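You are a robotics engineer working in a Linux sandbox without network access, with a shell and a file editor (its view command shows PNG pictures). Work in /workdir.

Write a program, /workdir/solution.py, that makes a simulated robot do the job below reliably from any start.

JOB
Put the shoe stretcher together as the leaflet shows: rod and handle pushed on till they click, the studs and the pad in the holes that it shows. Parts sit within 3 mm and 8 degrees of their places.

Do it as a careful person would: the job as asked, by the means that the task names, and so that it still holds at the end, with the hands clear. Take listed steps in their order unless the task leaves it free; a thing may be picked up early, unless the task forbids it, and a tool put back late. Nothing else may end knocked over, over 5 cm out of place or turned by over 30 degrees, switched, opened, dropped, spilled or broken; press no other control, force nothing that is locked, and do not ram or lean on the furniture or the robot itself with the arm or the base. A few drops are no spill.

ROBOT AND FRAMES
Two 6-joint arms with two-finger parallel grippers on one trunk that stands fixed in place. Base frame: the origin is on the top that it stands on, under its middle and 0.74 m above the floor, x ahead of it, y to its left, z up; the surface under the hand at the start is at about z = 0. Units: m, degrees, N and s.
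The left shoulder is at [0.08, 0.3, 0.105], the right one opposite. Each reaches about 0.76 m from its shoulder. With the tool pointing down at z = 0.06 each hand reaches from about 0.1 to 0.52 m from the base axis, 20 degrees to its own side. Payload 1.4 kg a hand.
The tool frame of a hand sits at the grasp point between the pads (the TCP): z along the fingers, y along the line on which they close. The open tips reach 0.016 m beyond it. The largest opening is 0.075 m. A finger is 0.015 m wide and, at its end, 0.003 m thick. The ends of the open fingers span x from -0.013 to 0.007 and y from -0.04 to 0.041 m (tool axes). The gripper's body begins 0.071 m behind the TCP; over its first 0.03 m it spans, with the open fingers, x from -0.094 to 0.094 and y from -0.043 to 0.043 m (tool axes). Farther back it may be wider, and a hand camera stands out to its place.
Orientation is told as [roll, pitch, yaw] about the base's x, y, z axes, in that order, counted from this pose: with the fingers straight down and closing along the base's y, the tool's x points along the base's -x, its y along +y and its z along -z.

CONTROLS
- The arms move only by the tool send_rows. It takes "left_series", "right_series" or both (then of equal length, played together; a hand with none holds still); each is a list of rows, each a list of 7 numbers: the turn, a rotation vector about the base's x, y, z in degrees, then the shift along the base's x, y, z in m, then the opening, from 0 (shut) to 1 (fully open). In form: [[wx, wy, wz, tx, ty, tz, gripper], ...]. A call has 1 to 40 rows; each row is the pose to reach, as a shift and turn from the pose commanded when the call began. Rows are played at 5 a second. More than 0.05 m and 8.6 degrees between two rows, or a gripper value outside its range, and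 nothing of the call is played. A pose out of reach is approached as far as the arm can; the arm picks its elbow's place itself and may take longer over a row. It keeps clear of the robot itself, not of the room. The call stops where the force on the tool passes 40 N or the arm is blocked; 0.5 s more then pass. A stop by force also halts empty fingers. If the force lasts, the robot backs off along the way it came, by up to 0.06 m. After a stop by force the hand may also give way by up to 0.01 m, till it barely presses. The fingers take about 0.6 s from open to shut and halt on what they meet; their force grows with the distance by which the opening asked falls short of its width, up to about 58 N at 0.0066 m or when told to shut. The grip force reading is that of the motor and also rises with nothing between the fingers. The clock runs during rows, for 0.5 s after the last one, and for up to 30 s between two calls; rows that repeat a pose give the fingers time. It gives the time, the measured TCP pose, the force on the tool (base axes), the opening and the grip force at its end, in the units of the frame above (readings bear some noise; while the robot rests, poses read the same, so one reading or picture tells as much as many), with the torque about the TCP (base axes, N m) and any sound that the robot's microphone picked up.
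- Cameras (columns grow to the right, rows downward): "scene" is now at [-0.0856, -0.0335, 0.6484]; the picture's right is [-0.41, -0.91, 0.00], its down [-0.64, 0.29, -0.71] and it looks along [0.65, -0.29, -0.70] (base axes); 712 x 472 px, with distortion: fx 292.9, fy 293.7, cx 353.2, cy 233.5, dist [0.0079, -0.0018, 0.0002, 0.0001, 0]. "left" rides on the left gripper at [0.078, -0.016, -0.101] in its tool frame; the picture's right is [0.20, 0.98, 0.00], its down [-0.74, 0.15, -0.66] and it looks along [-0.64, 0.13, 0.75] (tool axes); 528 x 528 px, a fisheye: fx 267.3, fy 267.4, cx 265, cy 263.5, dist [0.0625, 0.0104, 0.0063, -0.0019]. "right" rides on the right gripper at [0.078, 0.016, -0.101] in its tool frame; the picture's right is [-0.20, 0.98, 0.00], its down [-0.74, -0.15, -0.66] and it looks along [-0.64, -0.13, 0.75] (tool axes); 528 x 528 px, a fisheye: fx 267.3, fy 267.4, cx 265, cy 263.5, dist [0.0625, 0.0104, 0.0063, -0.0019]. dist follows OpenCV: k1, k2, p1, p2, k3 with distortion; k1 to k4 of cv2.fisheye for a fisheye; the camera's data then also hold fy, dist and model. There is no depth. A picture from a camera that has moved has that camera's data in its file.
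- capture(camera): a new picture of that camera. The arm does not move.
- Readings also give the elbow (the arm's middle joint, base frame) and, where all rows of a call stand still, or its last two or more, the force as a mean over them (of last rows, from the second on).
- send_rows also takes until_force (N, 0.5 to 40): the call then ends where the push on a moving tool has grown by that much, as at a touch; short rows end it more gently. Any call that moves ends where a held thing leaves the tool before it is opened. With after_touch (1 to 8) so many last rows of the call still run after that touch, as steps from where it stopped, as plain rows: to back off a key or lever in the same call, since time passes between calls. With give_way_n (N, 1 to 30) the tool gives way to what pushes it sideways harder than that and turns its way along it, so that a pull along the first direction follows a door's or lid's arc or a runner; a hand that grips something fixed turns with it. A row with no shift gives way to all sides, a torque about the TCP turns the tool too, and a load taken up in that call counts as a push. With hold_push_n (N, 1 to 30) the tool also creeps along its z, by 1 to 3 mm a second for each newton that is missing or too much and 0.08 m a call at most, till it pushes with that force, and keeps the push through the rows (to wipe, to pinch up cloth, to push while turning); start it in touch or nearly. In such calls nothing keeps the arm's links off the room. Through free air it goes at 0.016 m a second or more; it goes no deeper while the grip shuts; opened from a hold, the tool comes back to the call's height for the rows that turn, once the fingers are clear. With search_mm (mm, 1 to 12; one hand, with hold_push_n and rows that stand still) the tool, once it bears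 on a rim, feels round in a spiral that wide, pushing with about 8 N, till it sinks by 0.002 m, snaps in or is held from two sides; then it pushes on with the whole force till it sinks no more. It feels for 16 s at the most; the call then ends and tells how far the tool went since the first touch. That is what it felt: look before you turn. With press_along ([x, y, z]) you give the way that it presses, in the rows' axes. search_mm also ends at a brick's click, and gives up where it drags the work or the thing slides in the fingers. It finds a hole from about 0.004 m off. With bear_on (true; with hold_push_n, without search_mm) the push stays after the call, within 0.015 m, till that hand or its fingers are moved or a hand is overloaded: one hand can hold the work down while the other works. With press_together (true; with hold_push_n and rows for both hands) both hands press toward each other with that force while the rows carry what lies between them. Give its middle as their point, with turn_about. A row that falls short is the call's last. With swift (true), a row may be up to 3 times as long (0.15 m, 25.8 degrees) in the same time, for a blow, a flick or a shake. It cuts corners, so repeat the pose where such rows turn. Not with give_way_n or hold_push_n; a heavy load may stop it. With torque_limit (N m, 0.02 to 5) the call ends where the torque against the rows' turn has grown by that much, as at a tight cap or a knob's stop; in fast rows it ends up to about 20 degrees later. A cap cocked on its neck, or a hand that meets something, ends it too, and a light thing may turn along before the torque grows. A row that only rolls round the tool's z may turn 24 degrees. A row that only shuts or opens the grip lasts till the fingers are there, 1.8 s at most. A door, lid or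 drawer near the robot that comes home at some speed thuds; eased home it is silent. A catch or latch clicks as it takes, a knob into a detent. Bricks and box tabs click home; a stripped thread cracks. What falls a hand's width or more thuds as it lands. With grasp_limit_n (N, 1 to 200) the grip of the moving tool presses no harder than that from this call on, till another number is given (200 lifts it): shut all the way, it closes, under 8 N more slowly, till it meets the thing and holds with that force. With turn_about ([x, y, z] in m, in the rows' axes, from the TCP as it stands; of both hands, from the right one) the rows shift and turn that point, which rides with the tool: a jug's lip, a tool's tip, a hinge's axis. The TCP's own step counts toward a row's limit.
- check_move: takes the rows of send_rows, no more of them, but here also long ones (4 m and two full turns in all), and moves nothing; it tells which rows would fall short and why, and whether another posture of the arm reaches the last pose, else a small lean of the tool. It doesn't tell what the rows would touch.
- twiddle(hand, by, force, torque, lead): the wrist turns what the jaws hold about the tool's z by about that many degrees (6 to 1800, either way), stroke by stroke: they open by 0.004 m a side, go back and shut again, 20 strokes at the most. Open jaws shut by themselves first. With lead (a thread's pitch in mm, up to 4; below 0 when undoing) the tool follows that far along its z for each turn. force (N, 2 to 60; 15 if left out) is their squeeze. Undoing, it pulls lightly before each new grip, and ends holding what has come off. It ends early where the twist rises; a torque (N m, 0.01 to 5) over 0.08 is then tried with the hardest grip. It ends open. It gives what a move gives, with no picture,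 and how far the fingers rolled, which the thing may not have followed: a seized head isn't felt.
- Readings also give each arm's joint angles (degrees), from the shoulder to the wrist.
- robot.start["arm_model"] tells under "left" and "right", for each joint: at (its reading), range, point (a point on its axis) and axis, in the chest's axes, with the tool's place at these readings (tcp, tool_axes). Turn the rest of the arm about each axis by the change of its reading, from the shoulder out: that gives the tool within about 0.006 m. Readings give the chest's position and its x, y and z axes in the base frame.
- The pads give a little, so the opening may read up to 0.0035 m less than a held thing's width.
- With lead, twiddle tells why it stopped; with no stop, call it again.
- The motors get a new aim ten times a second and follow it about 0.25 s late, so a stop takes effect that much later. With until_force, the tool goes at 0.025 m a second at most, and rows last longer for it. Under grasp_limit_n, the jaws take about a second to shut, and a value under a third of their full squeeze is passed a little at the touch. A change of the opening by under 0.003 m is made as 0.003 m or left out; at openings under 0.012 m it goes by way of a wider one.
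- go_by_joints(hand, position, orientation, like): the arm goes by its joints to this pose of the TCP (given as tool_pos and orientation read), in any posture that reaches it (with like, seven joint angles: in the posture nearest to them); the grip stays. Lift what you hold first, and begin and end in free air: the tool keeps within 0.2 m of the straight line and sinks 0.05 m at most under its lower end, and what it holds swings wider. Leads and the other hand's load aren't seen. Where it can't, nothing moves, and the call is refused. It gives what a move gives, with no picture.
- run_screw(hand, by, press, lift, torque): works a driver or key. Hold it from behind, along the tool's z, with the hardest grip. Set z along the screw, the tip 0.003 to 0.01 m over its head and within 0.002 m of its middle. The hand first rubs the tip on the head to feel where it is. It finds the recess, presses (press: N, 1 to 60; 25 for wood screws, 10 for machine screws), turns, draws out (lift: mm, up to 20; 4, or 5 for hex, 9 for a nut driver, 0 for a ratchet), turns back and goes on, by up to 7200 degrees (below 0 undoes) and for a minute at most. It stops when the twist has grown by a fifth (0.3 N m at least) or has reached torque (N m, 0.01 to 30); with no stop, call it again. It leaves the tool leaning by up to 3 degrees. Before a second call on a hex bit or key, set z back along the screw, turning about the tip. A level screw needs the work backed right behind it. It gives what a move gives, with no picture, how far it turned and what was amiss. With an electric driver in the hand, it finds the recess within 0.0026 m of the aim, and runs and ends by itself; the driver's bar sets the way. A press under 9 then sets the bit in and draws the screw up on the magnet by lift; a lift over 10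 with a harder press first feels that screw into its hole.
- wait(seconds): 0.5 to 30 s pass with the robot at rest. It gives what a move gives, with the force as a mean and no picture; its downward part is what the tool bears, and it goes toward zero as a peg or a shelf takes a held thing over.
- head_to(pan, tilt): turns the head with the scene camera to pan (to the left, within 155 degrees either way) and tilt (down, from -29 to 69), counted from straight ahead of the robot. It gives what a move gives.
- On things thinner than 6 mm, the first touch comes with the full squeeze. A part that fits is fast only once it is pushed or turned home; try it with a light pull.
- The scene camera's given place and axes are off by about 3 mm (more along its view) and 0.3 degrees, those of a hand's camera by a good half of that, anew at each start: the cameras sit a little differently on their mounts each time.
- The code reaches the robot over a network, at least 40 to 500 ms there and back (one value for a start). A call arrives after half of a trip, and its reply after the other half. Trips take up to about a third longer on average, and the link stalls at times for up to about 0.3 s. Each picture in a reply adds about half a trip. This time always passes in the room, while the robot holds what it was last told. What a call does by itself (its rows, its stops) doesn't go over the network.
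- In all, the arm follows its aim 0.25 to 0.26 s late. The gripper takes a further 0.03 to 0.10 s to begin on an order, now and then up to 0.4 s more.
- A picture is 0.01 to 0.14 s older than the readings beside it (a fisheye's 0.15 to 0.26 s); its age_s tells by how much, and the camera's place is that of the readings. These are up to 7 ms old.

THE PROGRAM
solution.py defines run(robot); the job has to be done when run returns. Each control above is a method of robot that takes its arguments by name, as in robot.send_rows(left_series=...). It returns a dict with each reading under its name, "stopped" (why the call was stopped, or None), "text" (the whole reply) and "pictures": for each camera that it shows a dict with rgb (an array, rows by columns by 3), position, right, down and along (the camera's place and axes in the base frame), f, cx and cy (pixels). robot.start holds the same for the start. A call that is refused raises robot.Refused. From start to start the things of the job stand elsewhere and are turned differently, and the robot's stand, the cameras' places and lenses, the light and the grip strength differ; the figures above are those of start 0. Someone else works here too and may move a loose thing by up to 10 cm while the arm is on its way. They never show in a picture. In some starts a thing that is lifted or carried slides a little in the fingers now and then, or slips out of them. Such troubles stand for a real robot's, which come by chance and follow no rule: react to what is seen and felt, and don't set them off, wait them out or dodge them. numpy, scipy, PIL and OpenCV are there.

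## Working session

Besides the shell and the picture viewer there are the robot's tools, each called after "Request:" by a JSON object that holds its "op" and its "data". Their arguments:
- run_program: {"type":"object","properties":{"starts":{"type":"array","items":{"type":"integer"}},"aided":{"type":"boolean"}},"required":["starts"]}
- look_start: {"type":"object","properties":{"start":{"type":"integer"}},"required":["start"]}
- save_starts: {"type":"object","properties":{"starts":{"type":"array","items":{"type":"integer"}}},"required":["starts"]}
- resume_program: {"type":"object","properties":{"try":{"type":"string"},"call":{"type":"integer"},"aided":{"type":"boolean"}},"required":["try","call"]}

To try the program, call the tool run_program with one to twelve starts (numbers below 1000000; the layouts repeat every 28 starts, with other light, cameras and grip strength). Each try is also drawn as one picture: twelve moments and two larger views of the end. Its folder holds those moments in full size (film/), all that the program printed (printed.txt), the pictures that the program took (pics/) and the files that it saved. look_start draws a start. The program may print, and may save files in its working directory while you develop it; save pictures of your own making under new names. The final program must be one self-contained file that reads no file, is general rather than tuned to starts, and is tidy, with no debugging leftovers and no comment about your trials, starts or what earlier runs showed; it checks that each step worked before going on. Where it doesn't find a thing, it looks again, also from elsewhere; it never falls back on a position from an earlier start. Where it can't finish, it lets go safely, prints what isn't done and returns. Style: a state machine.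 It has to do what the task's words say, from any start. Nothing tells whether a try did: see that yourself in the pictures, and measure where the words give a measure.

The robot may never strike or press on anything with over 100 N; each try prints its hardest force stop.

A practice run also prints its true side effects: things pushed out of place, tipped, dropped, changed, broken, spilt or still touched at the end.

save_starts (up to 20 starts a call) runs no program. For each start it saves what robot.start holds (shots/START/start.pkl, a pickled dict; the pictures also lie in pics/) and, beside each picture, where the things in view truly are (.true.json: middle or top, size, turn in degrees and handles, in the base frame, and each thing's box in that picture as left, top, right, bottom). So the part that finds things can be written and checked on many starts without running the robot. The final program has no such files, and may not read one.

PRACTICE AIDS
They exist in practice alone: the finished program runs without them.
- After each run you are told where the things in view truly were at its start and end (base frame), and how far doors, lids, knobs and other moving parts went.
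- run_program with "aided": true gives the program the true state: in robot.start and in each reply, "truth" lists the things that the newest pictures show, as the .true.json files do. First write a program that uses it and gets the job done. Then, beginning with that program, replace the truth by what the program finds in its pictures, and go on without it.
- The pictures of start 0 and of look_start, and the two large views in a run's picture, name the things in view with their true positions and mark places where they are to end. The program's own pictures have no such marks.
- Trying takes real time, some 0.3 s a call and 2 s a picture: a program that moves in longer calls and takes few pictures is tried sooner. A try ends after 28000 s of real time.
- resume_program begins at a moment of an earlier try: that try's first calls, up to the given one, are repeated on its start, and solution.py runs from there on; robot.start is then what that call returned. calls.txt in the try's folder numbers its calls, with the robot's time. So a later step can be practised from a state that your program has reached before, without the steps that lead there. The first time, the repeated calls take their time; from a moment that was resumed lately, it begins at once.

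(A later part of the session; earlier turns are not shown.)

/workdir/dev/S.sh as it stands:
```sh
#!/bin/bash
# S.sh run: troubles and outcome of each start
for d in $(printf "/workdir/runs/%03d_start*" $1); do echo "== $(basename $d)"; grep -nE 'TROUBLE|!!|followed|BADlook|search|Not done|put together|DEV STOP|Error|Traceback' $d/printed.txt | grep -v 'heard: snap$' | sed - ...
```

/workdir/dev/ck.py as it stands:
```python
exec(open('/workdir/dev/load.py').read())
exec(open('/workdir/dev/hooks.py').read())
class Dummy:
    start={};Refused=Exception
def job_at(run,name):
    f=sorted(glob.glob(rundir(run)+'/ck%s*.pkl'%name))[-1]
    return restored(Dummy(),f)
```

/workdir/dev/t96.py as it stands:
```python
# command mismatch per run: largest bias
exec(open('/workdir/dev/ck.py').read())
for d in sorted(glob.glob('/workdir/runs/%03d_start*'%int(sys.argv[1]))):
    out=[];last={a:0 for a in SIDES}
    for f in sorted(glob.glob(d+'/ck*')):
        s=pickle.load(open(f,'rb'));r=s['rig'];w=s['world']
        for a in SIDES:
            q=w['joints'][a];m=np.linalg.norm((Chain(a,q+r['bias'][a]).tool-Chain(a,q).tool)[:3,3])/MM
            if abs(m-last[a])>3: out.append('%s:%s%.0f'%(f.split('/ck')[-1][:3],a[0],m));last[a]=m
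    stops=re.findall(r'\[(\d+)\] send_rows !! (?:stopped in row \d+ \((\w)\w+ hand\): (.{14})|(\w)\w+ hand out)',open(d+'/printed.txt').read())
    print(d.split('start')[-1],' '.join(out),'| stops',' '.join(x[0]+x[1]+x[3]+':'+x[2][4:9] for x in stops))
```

Request:
{"op": "run_program", "data": {"starts": [64006,70014,71033,72019,73013,74028,75012,76005], "aided": true}}

```text
start 64006: the program ran to its end; ended at 722 s after 354 calls; force stops 0; side effects: none; picture: runs/043_start64006/film.png
truly, at the start (base frame, m): stretcher toe block middle [0.379, -0.19, 0.031], turned 126.0 degrees; length spacer middle [0.471, -0.488, 0.035], turned -46.0 degrees; stretcher heel block middle [0.693, -0.44, 0.032], turned 127.0 degrees; bunion stud middle [0.183, -0.217, 0.032], turned -46.0 degrees; bunion stud middle [0.216, -0.251, 0.032], turned -46.0 degrees; bunion stud middle [0.25, -0.286, 0.032], turned -46.0 degrees; instep pad middle [0.244, -0.193, 0.032], turned -46.0 degrees; stretcher rod middle [0.368, -0.38, 0.033], turned -136.0 degrees; stretcher handle middle [0.561, -0.546, 0.034], turned 128.0 degrees; parts rack middle [0.385, -0.384, 0.021], turned -46.0 degrees; shoe stretcher project board middle [0.45, -0.322, 0.005], turned -46.0 degrees
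truly, at the end (base frame, m): stretcher toe block middle [0.372, -0.182, 0.031], turned 131.0 degrees; length spacer middle [0.441, -0.258, 0.032], turned -48.0 degrees; stretcher heel block middle [0.473, -0.293, 0.032], turned -48.0 degrees; bunion stud middle [0.391, -0.177, 0.043], turned 27.0 degrees; bunion stud middle [0.349, -0.181, 0.039], turned -93.0 degrees; bunion stud middle [0.357, -0.14, 0.036], turned -63.0 degrees; instep pad middle [0.396, -0.209, 0.049], turned 132.0 degrees; stretcher handle middle [0.503, -0.328, 0.033], turned -144.0 degrees; parts rack middle [0.384, -0.384, 0.021], turned -46.0 degrees; shoe stretcher project board middle [0.45, -0.322, 0.005], turned -46.0 degrees
rr[4.6 1.1 0. ] miss[-0.3 -3.5 -62.1]
  look 123 [327] r pad 1.00/55 | pad err[4.1 1.1 -0.1] toe err[4.6 1.2 0. ] miss[-0.1 0.6 -35.4]
  look 124 [329] r board 0.74/106 pad 0.98/61 | pad err[4.1 1.1 -0.1] toe err[4.6 1.2 0. ] miss[-0.4 -0.4 -17.8]
  look 125 [331] r pad 0.90/67 | pad err[4.1 1.1 -0.1] toe err[4.6 1.2 0. ] miss[0.8 0.8 0.8]
  look 126 [334] r pad 1.00/48 | pad err[4.8 0.7 0.7] toe err[4.6 1.2 0. ]
   closed 27.0 for 27.4
MAKE_ROOM pad [call 334, 975 s, clock 679]
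LINE_UP pad [call 334, 975 s, clock 679]
  look 127 [337] r pad 1.00/47 | pad err[4.2 1.4 -0.2] toe err[4.8 1.1 0. ] off[44.1 1.1 3.2] tilt[-0.2 0.6] toe@[-79.1 38.4] -1.6 bias[-0.1 -0. -0. -0.1 -0. -0.1]
  look 128 [339] r pad 1.00/48 | pad err[3.6 1.3 0.1] toe err[4.2 1.2 0. ] off[24.5 -1. -0.3] tilt[0.1 -0.2] toe@[-79.6 38.4] -1.5 bias[-0.1 -0. 0. -0.3 0.1 0. ]
  look 129 [341] r pad 1.00/48 | pad err[4.4 1. 0.1] toe err[4.3 1.1 0. ] off[17.4 0.2 -0.9] tilt[-0.1 0.1] toe@[-79.6 38.3] -1.6 bias[-0. -0. -0. -0.2 0.1 -0. ]
  look 130 [343] r pad 1.00/48 | pad err[4.9 1.4 0.4] toe err[4.4 1.1 0. ] off[17.7 -0.1 -0.7] tilt[0. 0.2] toe@[-79.5 38.3] -1.6 bias[-0. -0. -0. -0.1 0. -0. ]
ENGAGE pad [call 343, 997 s, clock 700]
  look 131 [345] r pad 1.00/49 | pad err[4.1 1.1 0.6] toe err[4.6 1.5 0. ] off[0.9 0. -0.4] tilt[-0.2 0.3] toe@[-79.3 38.4] -1.7 bias[-0. -0. -0. -0.1 0. -0. ]
SEAT pad [call 345, 1004 s, clock 705]
   exert r 4deg [-1.2 -0.5 -0.1] F [13.9 -0.1  0.5]
   exert r 0deg [ 1.3 -0.   0.7] F [-0.4 -0.2 -0.1]
  look 132 [348] r pad 1.00/49 | pad err[4.3 1.6 0.7] toe err[4.4 1.5 0. ] off[1. -0.2 -0.1] tilt[-0.1 0.5] toe@[-79.5 38.4] -1.7 bias[-0. -0. -0. -0.1 0. -0. ]
LET_GO pad [call 348, 1009 s, clock 708]
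CHECK pad [call 350, 1012 s, clock 712]
  look 133 [351] r pad 0.96/56 | pad err[4.4 1.6 0.9] toe err[4.7 1.4 0. ] off[1.3 -0.1 0.1] tilt[-0.1 0. ] toe@[-79.2 38.3] -1.8 bias[-0. -0. -0. -0.1 0. -0. ]
CHOOSE pad [call 351, 1013 s, clock 712]
INSPECT toe [call 351, 1013 s, clock 712]
  look 134 [353] r toe 0.98/132
   final {'rod': [-0.0004, -0.0, -0.0002], 'spacer': [0.0006, 0.0002, -0.0005], 'heel': [0.0007, -0.0001, 0.0005], 'handle': [0.0, 0.0001, 0.0], 'stud1': [0.0003, 0.0001, 0.0002], 'stud2': [0.0, 0.0002, -0.0001], 'stud3': [0.0004, -0.0, 0.0004], 'pad': [0.0006, -0.0002, -0.0001]}
RETURN_BOARD toe [call 353, 1017 s, clock 717]
   drawn 0 [([0.45, -0.322, 0.005], -46.0)] [ 454.3 -324.4]
FINISH toe [call 353, 1017 s, clock 717]
The shoe stretcher is put together.

start 70014: the program ran to its end; ended at 1200 s after 543 calls; force stops 0; side effects: none; picture: runs/043_start70014/film.png
truly, at the start (base frame, m): stretcher toe block middle [0.338, 0.073, 0.031], turned 165.0 degrees; length spacer middle [0.598, -0.099, 0.035], turned -7.0 degrees; stretcher heel block middle [0.738, 0.081, 0.032], turned 165.0 degrees; bunion stud middle [0.204, -0.071, 0.032], turned -7.0 degrees; bunion stud middle [0.251, -0.077, 0.032], turned -7.0 degrees; bunion stud middle [0.299, -0.083, 0.032], turned -7.0 degrees; instep pad middle [0.236, -0.015, 0.032], turned -7.0 degrees; stretcher rod middle [0.45, -0.081, 0.033], turned -97.0 degrees; stretcher handle middle [0.704, -0.087, 0.034], turned 167.0 degrees; shoe stretcher leaflet middle [0.533, 0.334, 0.133], turned 0.0 degrees; shoe stretcher project board middle [0.476, 0.016, 0.005], turned -7.0 degrees; parts rack middle [0.465, -0.073, 0.021], turned -7.0 degrees
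truly, at the end (base frame, m): stretcher toe block middle [0.33, 0.079, 0.031], turned 171.0 degrees; length spacer middle [0.431, 0.063, 0.032], turned -9.0 degrees; stretcher heel block middle [0.478, 0.056, 0.032], turned -9.0 degrees; bunion stud middle [0.341, 0.094, 0.043], turned -69.0 degrees; bunion stud middle [0.311, 0.065, 0.039], turned 157.0 degrees; bunion stud middle [0.292, 0.102, 0.036], turned -100.0 degrees; instep pad middle [0.365, 0.073, 0.049], turned -39.0 degrees; stretcher handle middle [0.524, 0.049, 0.033], turned -101.0 degrees; shoe stretcher leaflet middle [0.533, 0.334, 0.133], turned 0.0 degrees
.0007], 'heel': [0.0006, 0.0001, 0.0001], 'handle': [0.0, -0.0002, -0.0002], 'stud1': [0.0003, 0.0004, 0.0002], 'stud2': [0.0002, 0.0, 0.0005], 'stud3': [0.0003, -0.0002, -0.0], 'pad': [0.0005, -0.0001, 0.0001]}
RETURN_BOARD toe [call 504, 1442 s, clock 1121]
  look 178 [507] l
  look 179 [509] l
  look 180 [513] r
  look 181 [515] r
   tips z 0.0069 0.006   exert l 25deg [ -0.1 -15.2   0.9] F [-5.  22.9  1.7] r 22deg [-1.4 14.1  1.6] F [ -5.3 -24.6   1.5]
   tips z 0.0072 0.0063   exert l 25deg [0.4 0.1 0.3] F [-5.4 23.4  0.1] r 21deg [0.4 0.  0.3] F [ -4.4 -22.9   2.9]
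   tips z 0.0074 0.0064   exert l 25deg [0.4 0.2 0.2] F [-7.6 23.5  1.4] r 21deg [ 0.4 -0.1  0.2] F [ -9.1 -24.5   1.3]
   tips z 0.0074 0.0069   exert l 25deg [ 0.7  0.2 -0. ] F [-10.   24.    1.6] r 22deg [ 0.5 -0.1  0.4] F [-10.6 -24.   -3.2]
   tips z 0.0082 0.0073   exert l 25deg [ 6.5 -1.2  0.7] F [-6.8 22.5 -2.4] r 24deg [ 5.5 -1.2  0.3] F [ -7.4 -24.3  -2.4]
   tips z 0.0082 0.0071   exert l 25deg [ 6.7 -0.5 -0.1] F [-7.1 21.8 -2.3] r 24deg [ 6.4 -0.1 -0.2] F [-12.  -26.7  -2. ]
   tips z 0.008 0.0071   exert l 25deg [ 7.8 -0.3 -0.2] F [-8.6 20.4 -2.4] r 24deg [6.8 0.2 0.1] F [ -6.6 -24.3  -2.3]
   tips z 0.0085 0.0072   exert l 25deg [ 7.9 -0.4  0.4] F [-6.4 21.  -1.7] r 23deg [ 7.5 -0.4  0.1] F [ -8.4 -22.9  -2. ]
   tips z 0.0083 0.0072   exert l 25deg [ 8.  -0.8 -0.2] F [-6.5 21.7 -1.2] r 23deg [ 7.5 -0.2 -0. ] F [ -8.5 -23.   -2.9]
   tips z 0.0083 0.0068   exert l 25deg [ 8.1 -1.2 -0.1] F [-7.1 21.4 -2.6] r 23deg [ 7.2 -0.6 -0.4] F [ -8.5 -23.6  -2.1]
   tips z 0.0083 0.007   exert l 25deg [ 9.2 -0.3  0. ] F [-7.9 21.1 -2.1] r 22deg [ 8.5 -0.2  0.2] F [ -8.3 -24.   -2.1]
   tips z 0.0087 0.007   exert l 25deg [ 9.3 -0.1  0.3] F [-7.4 22.5 -2.1] r 22deg [ 9.4  0.1 -0.1] F [ -8.6 -23.6  -2.6]
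   tips z 0.0086 0.0071   exert l 25deg [11.2 -0.4 -0.2] F [-6.4 21.3 -2.7] r 22deg [10.8  0.3  0.1] F [ -8.7 -23.1  -1.7]
   tips z 0.0088 0.007   exert l 25deg [11.8 -0.4  0.2] F [-6.6 21.  -2.2] r 22deg [11.3  0.4 -0.1] F [ -8.7 -23.5  -2.2]
   tips z 0.009 0.0071   exert l 25deg [12.1  0.1  0.2] F [-7.3 21.9 -2.4] r 21deg [12.5  0.4  0. ] F [ -8.7 -23.2  -1.8]
   tips z 0.0068 0.0052   exert l 0deg [-0.8 10.1 -2.1] F [0.8 0.6 0.5] r 0deg [ 0.4 -8.4 -1.8] F [3.  0.5 1.6]
  look 182 [537] s board 0.59/154 toe 0.95/56
  look 183 [538] l
  look 184 [539] r
   drawn 0 [([0.476, 0.018, 0.005], -7.0)] [477.3  16.7]
FINISH toe [call 539, 1500 s, clock 1183]
The shoe stretcher is put together.

start 71033: the program ran to its end; ended at 1239 s after 539 calls; force stops 0; side effects: none; picture: runs/043_start71033/film.png
truly, at the start (base frame, m): stretcher toe block middle [0.256, 0.09, 0.031], turned 172.0 degrees; length spacer middle [0.535, -0.049, 0.035], turned 0.0 degrees; stretcher heel block middle [0.687, 0.126, 0.032], turned 128.0 degrees; bunion stud middle [0.14, -0.07, 0.032], turned 0.0 degrees; bunion stud middle [0.188, -0.07, 0.032], turned 0.0 degrees; bunion stud middle [0.236, -0.07, 0.032], turned 0.0 degrees; instep pad middle [0.165, -0.01, 0.032], turned 0.0 degrees; stretcher rod middle [0.385, -0.049, 0.033], turned -90.0 degrees; stretcher handle middle [0.639, -0.025, 0.034], turned 174.0 degrees; shoe stretcher leaflet middle [0.407, 0.344, 0.133], turned -1.0 degrees; shoe stretcher project board middle [0.4, 0.05, 0.005], turned 0.0 degrees; parts rack middle [0.4, -0.04, 0.021], turned 0.0 degrees
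truly, at the end (base frame, m): stretcher toe block middle [0.241, 0.088, 0.031], turned -179.0 degrees; length spacer middle [0.343, 0.09, 0.032], turned 1.0 degrees; stretcher heel block middle [0.391, 0.091, 0.032], turned 0.0 degrees; bunion stud middle [0.25, 0.105, 0.043], turned -60.0 degrees; bunion stud middle [0.225, 0.071, 0.039], turned -15.0 degrees; bunion stud middle [0.2, 0.104, 0.036], turned -59.0 degrees; instep pad middle [0.277, 0.089, 0.049], turned -160.0 degrees; stretcher handle middle [0.437, 0.092, 0.033], turned 104.0 degrees; shoe stretcher leaflet middle [0.407, 0.344, 0.133], turned -1.0 degrees
1] l pad 0.92/51 | pad err[4.9 -3.2 -0.3] toe err[4.9 -3.2 -0. ] miss[1. -0.7 -55.1]
  look 186 [513] l pad 0.98/57 | pad err[4.9 -3.2 -0.3] toe err[4.9 -3.3 -0. ] miss[-0.1 -0.5 -35.7]
  look 187 [515] l pad 0.94/62 | pad err[4.9 -3.1 -0.3] toe err[4.9 -3.3 -0. ] miss[0.5 0.6 -17.8]
  look 188 [517] l pad 0.93/69 | pad err[4.9 -3.1 -0.3] toe err[4.9 -3.4 -0. ] miss[0.5 0.1 0.2]
  look 189 [520] l pad 1.00/47 | pad err[4.8 -3.7 0.3] toe err[4.9 -3.3 -0. ]
   closed 26.7 for 27.4
MAKE_ROOM pad [call 520, 1391 s, clock 1195]
LINE_UP pad [call 520, 1391 s, clock 1195]
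  look 190 [523] l board 0.62/120 pad 1.00/47 | pad err[5.5 -3.5 0.2] toe err[5.1 -3.1 -0. ] off[46.5 -0.9 2.5] tilt[-0.2 0.4] toe@[-83.5 39.7] 1.1 bias[0.1 -0.1 -0. 0.1 -0. 0. ]
  look 191 [525] l board 0.48/100 pad 1.00/47 | pad err[4.4 -3.4 -0. ] toe err[4.3 -3.1 -0. ] off[24.3 1.2 -0.2] tilt[-0.2 -0.2] toe@[-84.2 39.7] 1.0 bias[0.1 -0.1 -0. -0.2 0. 0.1]
  look 192 [527] l board 0.48/198 pad 1.00/47 | pad err[4.9 -2.8 0.5] toe err[4.6 -3.1 -0. ] off[17.8 -0.3 -0.3] tilt[0.1 0. ] toe@[-84. 39.8] 1.1 bias[0.1 -0.1 0. -0.1 -0. 0.1]
ENGAGE pad [call 527, 1410 s, clock 1212]
  look 193 [529] l board 0.64/143 pad 1.00/47 | pad err[5.5 -3.3 0.4] toe err[4.9 -3.2 -0. ] off[0.7 0.3 -0.6] tilt[-0.1 0.2] toe@[-83.7 39.9] 1.1 bias[0.1 -0.1 0. -0.1 -0. 0.1]
SEAT pad [call 529, 1417 s, clock 1217]
   exert l 3deg [-1.5  1.6 -1. ] F [13.2 -0.8  0.1]
   exert l 0deg [ 1.4 -1.3  1.7] F [-1.   0.6  0.2]
  look 194 [532] l board 0.63/145 pad 1.00/48 | pad err[4.8 -3.2 0.6] toe err[5. -3.1 -0. ] off[0.9 0.3 0.1] tilt[0. 0.2] toe@[-83.6 39.9] 1.1 bias[0.1 -0.1 0. -0.1 -0. 0.1]
LET_GO pad [call 532, 1423 s, clock 1220]
CHECK pad [call 534, 1426 s, clock 1224]
  look 195 [535] l board 0.53/115 spacer 0.73/15 pad 1.00/57 | pad err[5. -3.1 1.1] toe err[5.2 -2.9 -0. ] off[1.4 0.3 0.1] tilt[0.8 0. ] toe@[-83.3 40. ] 1.1 bias[0.1 -0.1 0. -0.1 -0. 0.1]
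CHOOSE pad [call 535, 1427 s, clock 1224]
INSPECT toe [call 535, 1427 s, clock 1224]
  look 196 [537] l toe 0.99/104
   final {'rod': [-0.0011, -0.0, 0.0], 'spacer': [0.0006, -0.0002, -0.0006], 'heel': [0.0006, 0.0001, 0.0005], 'handle': [-0.0, -0.0002, -0.0], 'stud1': [0.0004, -0.0, -0.0002], 'stud2': [0.0002, 0.0001, 0.0002], 'stud3': [0.0005, -0.0002, -0.0001], 'pad': [0.0006, 0.0003, 0.0001]}
RETURN_BOARD toe [call 537, 1430 s, clock 1228]
   drawn 0 [([0.4, 0.05, 0.005], 0.0)] [405.6  46.2]
FINISH toe [call 537, 1430 s, clock 1228]
The shoe stretcher is put together.

start 72019: the program ran to its end; ended at 706 s after 316 calls; force stops 0; side effects: none; picture: runs/043_start72019/film.png
truly, at the start (base frame, m): stretcher toe block middle [0.34, -0.206, 0.031], turned 81.0 degrees; length spacer middle [0.201, -0.485, 0.035], turned -90.0 degrees; stretcher heel block middle [0.346, -0.627, 0.032], turned -163.0 degrees; bunion stud middle [0.18, -0.09, 0.032], turned -90.0 degrees; bunion stud middle [0.18, -0.138, 0.032], turned -90.0 degrees; bunion stud middle [0.18, -0.186, 0.032], turned -90.0 degrees; instep pad middle [0.24, -0.115, 0.032], turned -90.0 degrees; stretcher rod middle [0.201, -0.335, 0.033], turned 180.0 degrees; stretcher handle middle [0.225, -0.589, 0.034], turned 84.0 degrees; shoe stretcher project board middle [0.3, -0.35, 0.005], turned -90.0 degrees; shoe stretcher leaflet middle [0.58, -0.345, 0.133], turned -90.0 degrees; parts rack middle [0.21, -0.35, 0.021], turned -90.0 degrees
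truly, at the end (base frame, m): stretcher toe block middle [0.337, -0.201, 0.031], turned 87.0 degrees; length spacer middle [0.334, -0.303, 0.032], turned -91.0 degrees; stretcher heel block middle [0.334, -0.351, 0.032], turned -91.0 degrees; bunion stud middle [0.354, -0.21, 0.043], turned -107.0 degrees; bunion stud middle [0.32, -0.185, 0.039], turned 103.0 degrees; bunion stud middle [0.355, -0.16, 0.036], turned -61.0 degrees; instep pad middle [0.336, -0.237, 0.049], turned -106.0 degrees; stretcher rod middle [0.334, -0.328, 0.033], turned 179.0 degrees; stretcher handle middle [0.332, -0.397, 0.033], turned 9.0 degrees; parts rack middle [0.211, -0.35, 0.021], turned -90.0 degrees; shoe stretcher project board middle [0.3, -0.35, 0.005], turned -90.0 degrees; shoe stretcher leaflet middle [0.58, -0.345, 0.133], turned -90.0 degrees
e err[-2.4 0.8 0. ]
   closed 26.3 for 27.4
MAKE_ROOM pad [call 295, 995 s, clock 659]
LINE_UP pad [call 295, 995 s, clock 659]
  look 113 [297] r board 0.59/192 rod 0.38/16 pad 1.00/43 | pad err[-1.8 1.5 0.8] toe err[-2.2 0.9 0. ] off[47.1 -1.7 2.5] tilt[-0.3 -0.8] toe@[-73.3 35.4] -1.2 bias[-0.1 -0. -0.2 0.1 -0.1 -0.1]
  look 114 [299] r board 0.59/190 rod 0.19/16 spacer 0.71/24 pad 1.00/43 | pad err[-2.6 0.6 0.9] toe err[-2.5 0.9 0. ] off[24.2 0.5 -1. ] tilt[0.1 0.1] toe@[-73.6 35.4] -1.2 bias[0. -0.1 0. -0.1 -0.1 0. ]
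  look 115 [301] r board 0.60/188 rod 0.35/17 pad 1.00/43 | pad err[-2.4 1.4 0.1] toe err[-2.7 1. 0. ] off[17.5 -0.8 -0.4] tilt[0.1 0. ] toe@[-73.7 35.4] -1.3 bias[0. -0.1 -0.1 -0.1 -0. 0. ]
  look 116 [303] r board 0.60/188 rod 0.35/17 pad 1.00/43 | pad err[-2.6 1.3 0.7] toe err[-3. 0.9 0. ] off[18. 1.1 0.6] tilt[-0.2 -0.1] toe@[-74. 35.4] -1.3 bias[-0. -0.1 -0.1 -0. -0. 0. ]
  look 117 [305] r board 0.60/189 rod 0.41/17 pad 1.00/43 | pad err[-3. 1.4 0.3] toe err[-2.8 0.9 0. ] off[17.6 -0.8 0.1] tilt[0.2 0. ] toe@[-73.9 35.4] -1.3 bias[-0. -0.1 -0.1 -0.1 0. 0.1]
ENGAGE pad [call 305, 1020 s, clock 682]
  look 118 [307] r rod 0.35/20 pad 1.00/25 | pad err[-2.5 1.3 0.7] toe err[-3. 0.9 0. ] off[1. 0.2 -0.6] tilt[-0.3 -0.1] toe@[-74. 35.4] -1.3 bias[-0. -0.1 -0.1 -0.1 0. 0.1]
SEAT pad [call 307, 1027 s, clock 688]
   exert r 3deg [-1.3 -0.4  0.6] F [13.6 -1.1 -0.3]
   exert r 0deg [ 1.3  0.5 -0.5] F [-0.2 -0.6  0.5]
  look 119 [310] r rod 0.20/20 pad 1.00/26 | pad err[-2.7 1.3 0.7] toe err[-3. 1. 0.] off[1. 0.1 -0.4] tilt[-0.3 -0.3] toe@[-74. 35.5] -1.3 bias[-0. -0.1 -0.1 -0.1 0. 0.1]
LET_GO pad [call 310, 1034 s, clock 692]
CHECK pad [call 312, 1037 s, clock 696]
  look 120 [313] r board 0.60/198 rod 0.47/17 spacer 0.70/23 pad 1.00/35 | pad err[-2.7 1.4 0.2] toe err[-2.7 1. 0. ] off[0.5 0.2 -0.1] tilt[0.7 0. ] toe@[-73.8 35.4] -1.3 bias[-0. -0.1 -0.1 -0.1 0. 0.1]
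CHOOSE pad [call 313, 1039 s, clock 696]
INSPECT toe [call 313, 1039 s, clock 696]
  look 121 [315] r toe 0.93/133
   final {'rod': [-0.0009, -0.0, 0.0002], 'spacer': [0.0006, -0.0005, -0.0005], 'heel': [0.0008, 0.0003, 0.0003], 'handle': [-0.0, 0.0001, -0.0001], 'stud1': [0.0005, 0.0001, 0.0004], 'stud2': [0.0002, -0.0001, -0.0003], 'stud3': [0.0003, 0.0002, 0.0001], 'pad': [0.0007, 0.0002, -0.0003]}
RETURN_BOARD toe [call 315, 1043 s, clock 701]
   drawn 0 [([0.3, -0.35, 0.005], -90.0)] [ 301.1 -348.2]
FINISH toe [call 315, 1043 s, clock 701]
The shoe stretcher is put together.

start 73013: the program ran to its end; ended at 613 s after 297 calls; force stops 0; side effects: none; picture: runs/043_start73013/film.png
truly, at the start (base frame, m): stretcher toe block middle [0.34, -0.196, 0.031], turned 83.0 degrees; length spacer middle [0.202, -0.476, 0.035], turned -90.0 degrees; stretcher heel block middle [0.397, -0.581, 0.032], turned -159.0 degrees; bunion stud middle [0.179, -0.081, 0.032], turned -90.0 degrees; bunion stud middle [0.179, -0.129, 0.032], turned -90.0 degrees; bunion stud middle [0.179, -0.177, 0.032], turned -90.0 degrees; instep pad middle [0.239, -0.105, 0.032], turned -90.0 degrees; stretcher rod middle [0.201, -0.326, 0.033], turned -180.0 degrees; stretcher handle middle [0.227, -0.579, 0.034], turned 84.0 degrees; shoe stretcher project board middle [0.3, -0.34, 0.005], turned -90.0 degrees; shoe stretcher leaflet middle [0.585, -0.35, 0.133], turned -90.0 degrees; parts rack middle [0.21, -0.341, 0.021], turned -90.0 degrees
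truly, at the end (base frame, m): stretcher toe block middle [0.336, -0.19, 0.031], turned 88.0 degrees; length spacer middle [0.334, -0.293, 0.032], turned -91.0 degrees; stretcher heel block middle [0.334, -0.34, 0.032], turned -91.0 degrees; bunion stud middle [0.353, -0.2, 0.043], turned -121.0 degrees; bunion stud middle [0.319, -0.174, 0.039], turned 74.0 degrees; bunion stud middle [0.354, -0.15, 0.036], turned -61.0 degrees; instep pad middle [0.336, -0.226, 0.049], turned 74.0 degrees; stretcher rod middle [0.334, -0.317, 0.033], turned 179.0 degrees; stretcher handle middle [0.333, -0.387, 0.033], turned 165.0 degrees; parts rack middle [0.211, -0.341, 0.021], turned -90.0 degrees; shoe stretcher project board middle [0.301, -0.34, 0.005], turned -90.0 degrees; shoe stretcher leaflet middle [0.585, -0.35, 0.133], turned -90.0 degrees
267, 840 s, clock 546]
  look 99 [270] r board 0.74/119 pad 0.96/49 | pad err[1. -3.1 -0.1] toe err[1.6 -3.5 0. ] miss[2.1 -0.9 -60.1]
  look 100 [272] r board 0.65/111 pad 1.00/55 | pad err[1. -3.1 -0.1] toe err[1.7 -3.5 0. ] miss[0.3 0.1 -35.8]
  look 101 [274] r board 0.50/105 pad 0.97/60 | pad err[1.1 -3.1 -0.1] toe err[1.7 -3.5 0. ] miss[-0.1 -0.4 -17.3]
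  look 102 [276] r board 0.45/161 pad 0.97/66 | pad err[1.1 -3.1 -0.1] toe err[1.7 -3.5 0. ] miss[0.1 -0.9 0.9]
  look 103 [279] r board 0.60/103 pad 0.94/50 | pad err[1.2 -3.1 1. ] toe err[1.7 -3.6 0. ]
   closed 26.8 for 27.4
MAKE_ROOM pad [call 279, 861 s, clock 570]
LINE_UP pad [call 279, 861 s, clock 570]
  look 104 [282] r pad 1.00/50 | pad err[1.9 -3.9 -0.4] toe err[1.7 -3.4 0. ] off[38.9 -1.7 -0.3] tilt[0.8 0.7] toe@[-73.7 35.1] -1.3 bias[-0. -0.1 0. 0.1 -0. -0. ]
  look 105 [284] r pad 1.00/50 | pad err[0.8 -3.4 0.3] toe err[1.2 -3.5 0. ] off[23.6 -0.1 -0.7] tilt[-0. 0.2] toe@[-74.2 35. ] -1.3 bias[-0.1 -0. -0.1 0.1 -0.1 0.1]
  look 106 [286] r pad 1.00/50 | pad err[0.9 -3.5 0.1] toe err[1.6 -3.4 0. ] off[18.4 -0.3 0.7] tilt[0.1 -0.1] toe@[-73.8 35. ] -1.4 bias[-0.1 -0.1 -0. 0. -0.1 0. ]
ENGAGE pad [call 286, 880 s, clock 588]
  look 107 [288] r pad 1.00/50 | pad err[0.3 -3.8 0.5] toe err[1.2 -3.4 0. ] off[0.8 0.5 -0.1] tilt[-0.2 -0.2] toe@[-74.2 34.9] -1.4 bias[-0.1 -0.1 -0. 0. -0.1 0. ]
SEAT pad [call 288, 888 s, clock 594]
   exert r 4deg [-2.1 -0.5 -2.2] F [15.1  1.6 -0.1]
   exert r 0deg [2.1 0.6 1.8] F [ 0.3  0.3 -0.5]
  look 108 [291] r pad 1.00/49 | pad err[0.7 -3.7 0.6] toe err[1.6 -3.3 0. ] off[0.9 0.6 -0.1] tilt[-0.4 0.2] toe@[-73.9 34.8] -1.5 bias[-0.1 -0.1 -0. 0. -0.1 0. ]
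LET_GO pad [call 291, 896 s, clock 598]
CHECK pad [call 293, 899 s, clock 602]
  look 109 [294] r pad 0.96/56 | pad err[1.6 -3.8 0.7] toe err[1.6 -3.2 0. ] off[1. 0.2 -0. ] tilt[1.2 0. ] toe@[-73.8 35.1] -1.3 bias[-0.1 -0.1 -0. 0. -0.1 0. ]
CHOOSE pad [call 294, 901 s, clock 602]
INSPECT toe [call 294, 901 s, clock 602]
  look 110 [296] r toe 0.92/133
   final {'rod': [-0.001, 0.0001, 0.0003], 'spacer': [0.0005, -0.0002, -0.0009], 'heel': [0.0003, 0.0002, 0.0002], 'handle': [-0.0001, -0.0003, -0.0001], 'stud1': [0.0005, -0.0002, -0.0002], 'stud2': [0.0005, -0.0003, -0.0], 'stud3': [0.0003, -0.0, -0.0], 'pad': [0.0007, 0.0002, 0.0]}
RETURN_BOARD toe [call 296, 906 s, clock 608]
   drawn 0 [([0.301, -0.34, 0.005], -90.0)] [ 296.  -341.3]
FINISH toe [call 296, 906 s, clock 608]
The shoe stretcher is put together.

start 74028: the program ran to its end; ended at 843 s after 361 calls; force stops 0; side effects: none; picture: runs/043_start74028/film.png
truly, at the start (base frame, m): stretcher toe block middle [0.34, -0.206, 0.031], turned 82.0 degrees; length spacer middle [0.201, -0.485, 0.035], turned -90.0 degrees; stretcher heel block middle [0.372, -0.612, 0.032], turned -70.0 degrees; bunion stud middle [0.18, -0.09, 0.032], turned -90.0 degrees; bunion stud middle [0.18, -0.138, 0.032], turned -90.0 degrees; bunion stud middle [0.18, -0.186, 0.032], turned -90.0 degrees; instep pad middle [0.24, -0.115, 0.032], turned -90.0 degrees; stretcher rod middle [0.201, -0.335, 0.033], turned 180.0 degrees; stretcher handle middle [0.225, -0.589, 0.034], turned 84.0 degrees; shoe stretcher project board middle [0.3, -0.35, 0.005], turned -90.0 degrees; shoe stretcher leaflet middle [0.585, -0.35, 0.133], turned -90.0 degrees; parts rack middle [0.21, -0.35, 0.021],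 turned -90.0 degrees
truly, at the end (base frame, m): stretcher toe block middle [0.339, -0.203, 0.031], turned 86.0 degrees; length spacer middle [0.333, -0.306, 0.032], turned -93.0 degrees; stretcher heel block middle [0.331, -0.353, 0.032], turned -92.0 degrees; bunion stud middle [0.355, -0.213, 0.043], turned -62.0 degrees; bunion stud middle [0.322, -0.186, 0.039], turned 147.0 degrees; bunion stud middle [0.358, -0.163, 0.036], turned -63.0 degrees; instep pad middle [0.337, -0.239, 0.049], turned 102.0 degrees; stretcher rod middle [0.332, -0.33, 0.033], turned 177.0 degrees; stretcher handle middle [0.328, -0.399, 0.033], turned 172.0 degrees; parts rack middle [0.211, -0.35, 0.021], turned -90.0 degrees; shoe stretcher project board middle [0.3, -0.35, 0.005], turned -90.0 degrees
] r pad 0.80/50 | pad err[-0.5 4.2 -0.1] toe err[-1.1 4.9 -0. ] miss[-1.8 -1.5 -59.2]
  look 128 [336] r board 0.74/109 pad 1.00/56 | pad err[-0.5 4.3 -0.1] toe err[-1.1 4.9 -0. ] miss[-0.1 -0.2 -35. ]
  look 129 [338] r board 0.74/106 pad 0.98/61 | pad err[-0.5 4.3 -0.1] toe err[-1.1 5. -0. ] miss[0.6 0.3 -18.2]
  look 130 [340] r pad 1.00/67 | pad err[-0.5 4.2 -0.1] toe err[-1.1 4.9 -0. ] miss[-0.6 -1.1 -0.4]
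  look 131 [343] r pad 0.93/45 | pad err[-0.8 3.8 0.2] toe err[-1.1 4.9 -0. ]
   closed 26.3 for 27.4
MAKE_ROOM pad [call 343, 1218 s, clock 800]
LINE_UP pad [call 343, 1218 s, clock 800]
  look 132 [346] r board 0.53/105 pad 1.00/45 | pad err[-1.1 4.4 0.1] toe err[-1.1 4.8 -0. ] off[43.4 1.1 0.9] tilt[-0.3 0.2] toe@[-71.6 34.5] -2.9 bias[-0. -0.2 0.1 -0.2 -0.1 0. ]
  look 133 [348] r stud1 0.72/36 pad 0.96/45 | pad err[-1.7 5.1 -0.2] toe err[-1.5 4.7 -0. ] off[24.1 -0. 0.2] tilt[-0.1 -0. ] toe@[-71.9 34.5] -2.8 bias[-0.1 -0.1 0.1 -0.2 -0. 0. ]
  look 134 [350] r stud1 0.74/38 pad 1.00/45 | pad err[-1.5 4.9 0.3] toe err[-1.3 4.8 -0. ] off[17.7 -0.3 0.2] tilt[0.1 -0. ] toe@[-71.8 34.5] -2.9 bias[-0.1 -0.1 0. -0.1 -0. -0. ]
ENGAGE pad [call 350, 1236 s, clock 819]
  look 135 [352] r pad 1.00/45 | pad err[-1.7 4.5 0.6] toe err[-1.5 3.7 -0. ] off[0.9 0.4 0.1] tilt[-0.5 -0.2] toe@[-72. 34.5] -2.8 bias[-0.1 -0.1 0. -0.1 -0. -0. ]
SEAT pad [call 352, 1243 s, clock 824]
   exert r 4deg [-0.9 -0.2 -1.6] F [13.7  1.1 -1. ]
   exert r 0deg [0.8 0.3 1.2] F [-1.2 -1.  -0.2]
  look 136 [355] r pad 1.00/46 | pad err[-1.4 4.5 0.6] toe err[-1.3 3.7 -0. ] off[0.9 0.4 0.1] tilt[-0.5 -0.1] toe@[-71.8 34.5] -2.9 bias[-0.1 -0.1 0. -0.1 -0. -0. ]
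LET_GO pad [call 355, 1248 s, clock 828]
CHECK pad [call 357, 1252 s, clock 833]
  look 137 [358] r pad 1.00/56 | pad err[-1.7 4.3 0.4] toe err[-1.6 3.7 -0. ] off[0.8 0.2 -0. ] tilt[0.7 0. ] toe@[-72.1 34.6] -2.8 bias[-0.1 -0.1 0. -0.1 -0. -0. ]
CHOOSE pad [call 358, 1253 s, clock 833]
INSPECT toe [call 358, 1253 s, clock 833]
  look 138 [360] r toe 0.92/134
   final {'rod': [-0.0005, -0.0001, -0.0001], 'spacer': [0.001, -0.0004, -0.0008], 'heel': [0.0005, -0.0002, 0.0005], 'handle': [-0.0003, -0.0003, -0.0002], 'stud1': [0.0005, 0.0002, -0.0001], 'stud2': [0.0004, -0.0003, 0.0003], 'stud3': [0.0004, -0.0001, 0.0003], 'pad': [0.0006, 0.0001, 0.0001]}
RETURN_BOARD toe [call 360, 1258 s, clock 838]
   drawn 0 [([0.3, -0.35, 0.005], -90.0)] [ 305.4 -349.7]
FINISH toe [call 360, 1258 s, clock 838]
The shoe stretcher is put together.

start 75012: the program ran to its end; ended at 854 s after 359 calls; force stops 0; side effects: none; picture: runs/043_start75012/film.png
truly, at the start (base frame, m): stretcher toe block middle [0.373, -0.172, 0.031], turned 126.0 degrees; length spacer middle [0.471, -0.468, 0.035], turned -45.0 degrees; stretcher heel block middle [0.661, -0.442, 0.032], turned -80.0 degrees; bunion stud middle [0.178, -0.203, 0.032], turned -45.0 degrees; bunion stud middle [0.212, -0.237, 0.032], turned -45.0 degrees; bunion stud middle [0.246, -0.271, 0.032], turned -45.0 degrees; instep pad middle [0.238, -0.178, 0.032], turned -45.0 degrees; stretcher rod middle [0.366, -0.362, 0.033], turned -135.0 degrees; stretcher handle middle [0.562, -0.525, 0.034], turned 129.0 degrees; parts rack middle [0.383, -0.366, 0.021], turned -45.0 degrees; shoe stretcher project board middle [0.446, -0.302, 0.005], turned -45.0 degrees; shoe stretcher leaflet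 middle [0.627, -0.068, 0.133], turned -45.0 degrees
truly, at the end (base frame, m): stretcher toe block middle [0.366, -0.166, 0.031], turned 132.0 degrees; length spacer middle [0.436, -0.24, 0.032], turned -47.0 degrees; stretcher heel block middle [0.468, -0.275, 0.032], turned -47.0 degrees; bunion stud middle [0.384, -0.161, 0.043], turned 73.0 degrees; bunion stud middle [0.342, -0.166, 0.039], turned -108.0 degrees; bunion stud middle [0.35, -0.124, 0.036], turned -152.0 degrees; instep pad middle [0.39, -0.192, 0.049], turned 178.0 degrees; stretcher handle middle [0.5, -0.309, 0.033], turned -143.0 degrees; parts rack middle [0.382, -0.366, 0.021], turned -45.0 degrees; shoe stretcher project board middle [0.446, -0.302, 0.005], turned -45.0 degrees
. -0. ] miss[-0.3 0.3 -34.9]
  look 126 [333] r board 0.74/106 pad 1.00/59 | pad err[0.8 -0.4 -0.2] toe err[0.6 0. -0. ] miss[0.8 0.3 -17.6]
  look 127 [335] r board 0.72/105 pad 0.92/65 | pad err[0.8 -0.4 -0.2] toe err[0.6 0.1 -0. ] miss[0.6 0.4 0. ]
  look 128 [338] r board 0.73/104 pad 1.00/46 | pad err[0.8 -0.3 0.5] toe err[0.6 0.1 -0. ]
   closed 26.5 for 27.4
MAKE_ROOM pad [call 338, 1044 s, clock 796]
LINE_UP pad [call 338, 1044 s, clock 796]
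  look 129 [341] r pad 0.98/45 | pad err[0.9 0.6 0.8] toe err[0.8 -0. -0. ] off[48.1 1.8 2. ] tilt[-1. 0.8] toe@[-78.3 36.7] -1.8 bias[0.1 -0.1 -0.1 -0.1 0.1 0.1]
  look 130 [343] r stud1 0.72/36 pad 1.00/45 | pad err[0.4 -0.3 0.9] toe err[0.5 -0.1 -0. ] off[23.3 -0.3 -0.7] tilt[0.3 0.1] toe@[-78.5 36.7] -1.8 bias[0.1 -0.3 0.1 -0.2 -0. 0.1]
  look 131 [345] r stud1 0.68/37 pad 1.00/46 | pad err[0.1 0.5 0.2] toe err[0.1 0. -0. ] off[18.6 -0.3 -0.2] tilt[-0.2 -0.1] toe@[-79. 36.7] -1.8 bias[0.1 -0.1 -0. -0.1 0.1 0.1]
ENGAGE pad [call 345, 1062 s, clock 815]
  look 132 [347] r pad 1.00/45 | pad err[0.5 0.4 0.4] toe err[-0.2 0.1 -0. ] off[13.7 2.3 -2.1] tilt[-1.6 1. ] toe@[-79.2 36.7] -1.8 bias[0.1 -0.1 -0. -0.1 0.1 0.1]
  look 133 [350] r pad 1.00/45 | pad err[0.1 0. 1. ] toe err[0.2 0.1 -0. ] off[1.3 0.5 -0.1] tilt[-1. 0.6] toe@[-78.9 36.6] -1.9 bias[0.1 -0.1 -0. -0.1 0.1 0.1]
SEAT pad [call 350, 1095 s, clock 834]
   exert r 4deg [-1.6 -1.1 -1. ] F [19.1  0.3 -0.4]
   exert r 0deg [1.5 1.2 0.9] F [ 3.7 -0.5  0.3]
  look 134 [353] r stud1 0.71/42 pad 1.00/46 | pad err[0.3 0.1 1. ] toe err[0.3 0.2 -0. ] off[1.3 0.5 -0.1] tilt[-1.1 0.6] toe@[-78.8 36.6] -1.9 bias[0.1 -0.1 -0. -0.1 0.1 0.1]
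LET_GO pad [call 353, 1102 s, clock 838]
CHECK pad [call 355, 1107 s, clock 844]
  look 135 [356] r stud1 0.73/33 pad 1.00/55 | pad err[0.5 0.4 0.8] toe err[-0.1 0.1 -0. ] off[1.1 0. 0. ] tilt[-0.1 0. ] toe@[-79.1 36.8] -1.7 bias[0.1 -0.1 -0. -0.1 0.1 0.1]
CHOOSE pad [call 356, 1108 s, clock 844]
INSPECT toe [call 356, 1108 s, clock 844]
  look 136 [358] r toe 0.98/127
   final {'rod': [-0.0003, -0.0001, -0.0001], 'spacer': [0.001, 0.0001, -0.0006], 'heel': [0.0009, -0.0001, 0.0005], 'handle': [0.0002, -0.0001, 0.0002], 'stud1': [0.0004, 0.0003, 0.0003], 'stud2': [0.0002, -0.0003, 0.0], 'stud3': [0.0005, -0.0001, -0.0], 'pad': [0.0008, 0.0, -0.0]}
RETURN_BOARD toe [call 358, 1112 s, clock 848]
   drawn 0 [([0.446, -0.302, 0.005], -45.0)] [ 447.6 -303.2]
FINISH toe [call 358, 1112 s, clock 848]
The shoe stretcher is put together.

start 76005: the program ran to its end; ended at 880 s after 361 calls; force stops 0; side effects: none; picture: runs/043_start76005/film.png
truly, at the start (base frame, m): stretcher toe block middle [0.32, -0.121, 0.031], turned 125.0 degrees; length spacer middle [0.41, -0.42, 0.035], turned -47.0 degrees; stretcher heel block middle [0.633, -0.398, 0.032], turned -93.0 degrees; bunion stud middle [0.124, -0.147, 0.032], turned -47.0 degrees; bunion stud middle [0.157, -0.182, 0.032], turned -47.0 degrees; bunion stud middle [0.19, -0.217, 0.032], turned -47.0 degrees; instep pad middle [0.185, -0.124, 0.032], turned -47.0 degrees; stretcher rod middle [0.307, -0.311, 0.033], turned -137.0 degrees; stretcher handle middle [0.499, -0.479, 0.034], turned 127.0 degrees; shoe stretcher project board middle [0.39, -0.254, 0.005], turned -47.0 degrees; parts rack middle [0.324, -0.315, 0.021], turned -47.0 degrees; shoe stretcher leaflet middle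 [0.597, -0.044, 0.133], turned -46.0 degrees
truly, at the end (base frame, m): stretcher toe block middle [0.315, -0.114, 0.031], turned 130.0 degrees; length spacer middle [0.382, -0.191, 0.032], turned -49.0 degrees; stretcher heel block middle [0.414, -0.228, 0.032], turned -50.0 degrees; bunion stud middle [0.334, -0.109, 0.043], turned -18.0 degrees; bunion stud middle [0.292, -0.113, 0.039], turned -13.0 degrees; bunion stud middle [0.301, -0.072, 0.036], turned -140.0 degrees; instep pad middle [0.339, -0.141, 0.049], turned 131.0 degrees; stretcher handle middle [0.444, -0.262, 0.033], turned -154.0 degrees; parts rack middle [0.324, -0.316, 0.021], turned -47.0 degrees; shoe stretcher project board middle [0.39, -0.254, 0.005], turned -47.0 degrees
 [call 331, 1089 s, clock 808]
TAKE pad [call 331, 1089 s, clock 808]
  look 125 [334] r board 0.72/115 pad 0.98/49 | pad err[0.9 1.6 -0.1] toe err[1.2 1.4 0. ] miss[-0.5 -2.6 -61.4]
  look 126 [336] r board 0.66/112 pad 1.00/56 | pad err[1. 1.7 -0.1] toe err[1.1 1.4 0. ] miss[-0.7 0.1 -35.3]
  look 127 [338] r board 0.60/107 pad 1.00/61 | pad err[1. 1.7 -0.1] toe err[1.1 1.4 0. ] miss[0.6 0.3 -18.2]
  look 128 [340] r board 0.44/173 pad 0.97/67 | pad err[1. 1.7 -0.1] toe err[1.1 1.5 0. ] miss[0.5 0.1 0.3]
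  look 129 [343] r board 0.62/102 pad 1.00/41 | pad err[1.1 1.8 0.3] toe err[1.2 1.5 0. ]
   closed 26.2 for 27.4
MAKE_ROOM pad [call 343, 1110 s, clock 834]
LINE_UP pad [call 343, 1110 s, clock 834]
  look 130 [346] r pad 0.98/41 | pad err[2. 1.6 0.2] toe err[1.3 1.4 0. ] off[43.5 0.3 3.5] tilt[-0.5 0.7] toe@[-77.4 38.7] -2.3 bias[0.1 -0. -0.1 -0.1 0.1 0.1]
  look 131 [348] r pad 1.00/41 | pad err[1.2 1. -0.1] toe err[1. 1.4 0. ] off[23.2 0.1 -0.3] tilt[0.1 0. ] toe@[-77.7 38.7] -2.3 bias[-0. -0.1 -0.1 0.1 0.1 0.2]
  look 132 [350] r pad 1.00/41 | pad err[0.7 1.3 -0.5] toe err[1.2 1.4 0. ] off[18.9 -0.3 -0.5] tilt[-0.1 0.1] toe@[-77.6 38.7] -2.3 bias[0. -0. -0.1 0. 0. 0.2]
ENGAGE pad [call 350, 1129 s, clock 853]
  look 133 [352] r pad 1.00/41 | pad err[1.4 1.1 -0.4] toe err[1.3 1.3 0. ] off[1. 0.2 -0.3] tilt[0. 0.] toe@[-77.5 38.6] -2.3 bias[0. -0. -0.1 0. 0. 0.2]
SEAT pad [call 352, 1137 s, clock 859]
   exert r 4deg [-2.  -0.8 -0.9] F [13.9  0.6  0.5]
   exert r 0deg [1.8 0.8 1.1] F [-0.3  0.5 -0.4]
  look 134 [355] r pad 1.00/41 | pad err[1.3 0.9 0.5] toe err[1.3 1.4 0. ] off[0.8 0. -0.1] tilt[0. -0.] toe@[-77.5 38.6] -2.3 bias[0. -0. -0.1 0. 0. 0.2]
LET_GO pad [call 355, 1144 s, clock 863]
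CHECK pad [call 357, 1147 s, clock 868]
  look 135 [358] r pad 1.00/56 | pad err[0.8 0.9 0.9] toe err[1. 1.3 0. ] off[1.3 -0. 0. ] tilt[0.6 0. ] toe@[-77.7 38.8] -2.2 bias[0. -0. -0.1 0. 0. 0.2]
CHOOSE pad [call 358, 1149 s, clock 868]
INSPECT toe [call 358, 1149 s, clock 868]
  look 136 [360] r toe 0.98/130
   final {'rod': [-0.0004, -0.0, 0.0001], 'spacer': [0.0003, -0.0001, -0.0005], 'heel': [0.001, -0.0, 0.0006], 'handle': [-0.0001, -0.0002, -0.0], 'stud1': [0.0004, 0.0003, 0.0], 'stud2': [0.0003, 0.0, -0.0003], 'stud3': [0.0004, 0.0002, 0.0004], 'pad': [0.0006, -0.0001, -0.0]}
RETURN_BOARD toe [call 360, 1153 s, clock 874]
   drawn 0 [([0.39, -0.254, 0.005], -47.0)] [ 391.6 -254.3]
FINISH toe [call 360, 1153 s, clock 874]
The shoe stretcher is put together.
```

```bash
cd /workdir && dev/S.sh 43 150 16 | grep -v 'held thing left' | grep -v 'followed'; python3 dev/t96.py 43; ls runs/043_start76005 | grep -vE '^(o|p|ck)[0-9]'
```

```text
== 043_start64006
12:  search heel True err[4.3 1.9 -0.2] 7 [14] r | rod err[4.6 1.3 -0.6] 
320:The shoe stretcher is put together.
heel staged 1; FINISH toe [call 353, 1017 s, clock 717]
== 043_start70014
14:  search heel True err[0.4 0.3 -0. ] 7 [15] l | rod err[0.9 -0.5 -0.1] 
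93:  TROUBLE the fingers did not close on the spacer
110:  TROUBLE the fingers did not close on the spacer
306:  TROUBLE the fingers did not close on the stud1
450:The shoe stretcher is put together.
spacer staged 1; heel staged 1; FINISH toe [call 539, 1500 s, clock 1183]
== 043_start71033
14:  search heel True err[4.2 -4.4 -0.3] 7 [15] l | rod err[2.1 -3. 0.1] 
138:  TROUBLE the left hand can't reach its goal
155:  TROUBLE the left hand can't reach its goal
278:  BADlook 116 [318] r | handle err[3.3 -3.9 -10.1] 
304:  TROUBLE the handle is not where it was
311:  search handle True err[4.5 -3.7 -0.1] 128 [349] r handle 0.48/21 | handle err[4.5 -3.7 -0.1] 
484:The shoe stretcher is put together.
spacer staged 1; heel staged 2; handle staged 1; FINISH toe [call 537, 1430 s, clock 1228]
== 043_start72019
14:  search heel True err[-2.4 1.4 0.1] 7 [13] r | rod err[-1.9 1.3 -0.5] 
67:  search spacer True err[-1.7 1.8 0.2] 27 [72] r spacer 0.69/59 | spacer err[-1.7 1.8 0.2] 
296:The shoe stretcher is put together.
stud2 engages 2; FINISH toe [call 315, 1043 s, clock 701]
== 043_start73013
14:  search heel True err[0.9 -6.2 0.1] 7 [13] r board 0.64/106 | rod err[0.6 -5.1 -0.4] 
283:The shoe stretcher is put together.
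FINISH toe [call 296, 906 s, clock 608]
== 043_start74028
13:  search heel True err[0. 6.7 0.4] 7 [13] r | rod err[0.7 4.8 -0.4] 
316:The shoe stretcher is put together.
stud2 engages 2; stud3 engages 6; FINISH toe [call 360, 1258 s, clock 838]
== 043_start75012
13:  search heel True err[1.3 2.8 0.1] 7 [14] r spacer 0.57/35 | rod err[1. 1.8 -0.4] 
136:  TROUBLE the heel is not where it was
143:  search heel True err[0.7 2. -0.1] 59 [157] r toe 0.73/109 heel 0.00/75 rod 0.73/91 | heel err[0.7 2. -0.1] 
337:The shoe stretcher is put together.
heel staged 1; FINISH toe [call 358, 1112 s, clock 848]
== 043_start76005
13:  search heel True err[1.2 2.3 -0.1] 7 [14] r | rod err[1.5 1.3 -0.4] 
131:  BADlook 55 [149] r | heel err[-71.6 -15.1 0.3]  miss[-0.3 -0.9 -66.9]
132:  TROUBLE the heel is not where it was
139:  search heel True err[1.2 0.8 0.9] 58 [152] r board 0.73/169 heel 0.00/89 | heel err[1.2 0.8 0.9] 
246:   [264] send_rows !! right hand out of reach, approached as far as the arm can: row 2 (row 2: the arm would meet the robot's body; short by 0.008
247:  TROUBLE a pose is out of reach
341:The shoe stretcher is put together.
heel staged 1; FINISH toe [call 360, 1153 s, clock 874]
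64006 049:r3 | stops 72l:held  229l:held 
70014 085:r4 225:r1 287:r5 316:r1 | stops 97l:held  339l:held  349l:held 
71033 056:r4 110:r0 200:l4 213:l1 | stops 410r:held 
72019 130:r3 | stops 76l:held  178l:held 
73013  | stops 73l:held  178l:held 
74028  | stops 59l:held  168l:held 
75012 136:r6 170:r1 | stops 67l:held  231l:held 
76005 051:r3 164:r0 | stops 66l:held  220l:held  264r:
calls.txt
film
film.png
pics
printed.txt
solution.py
```

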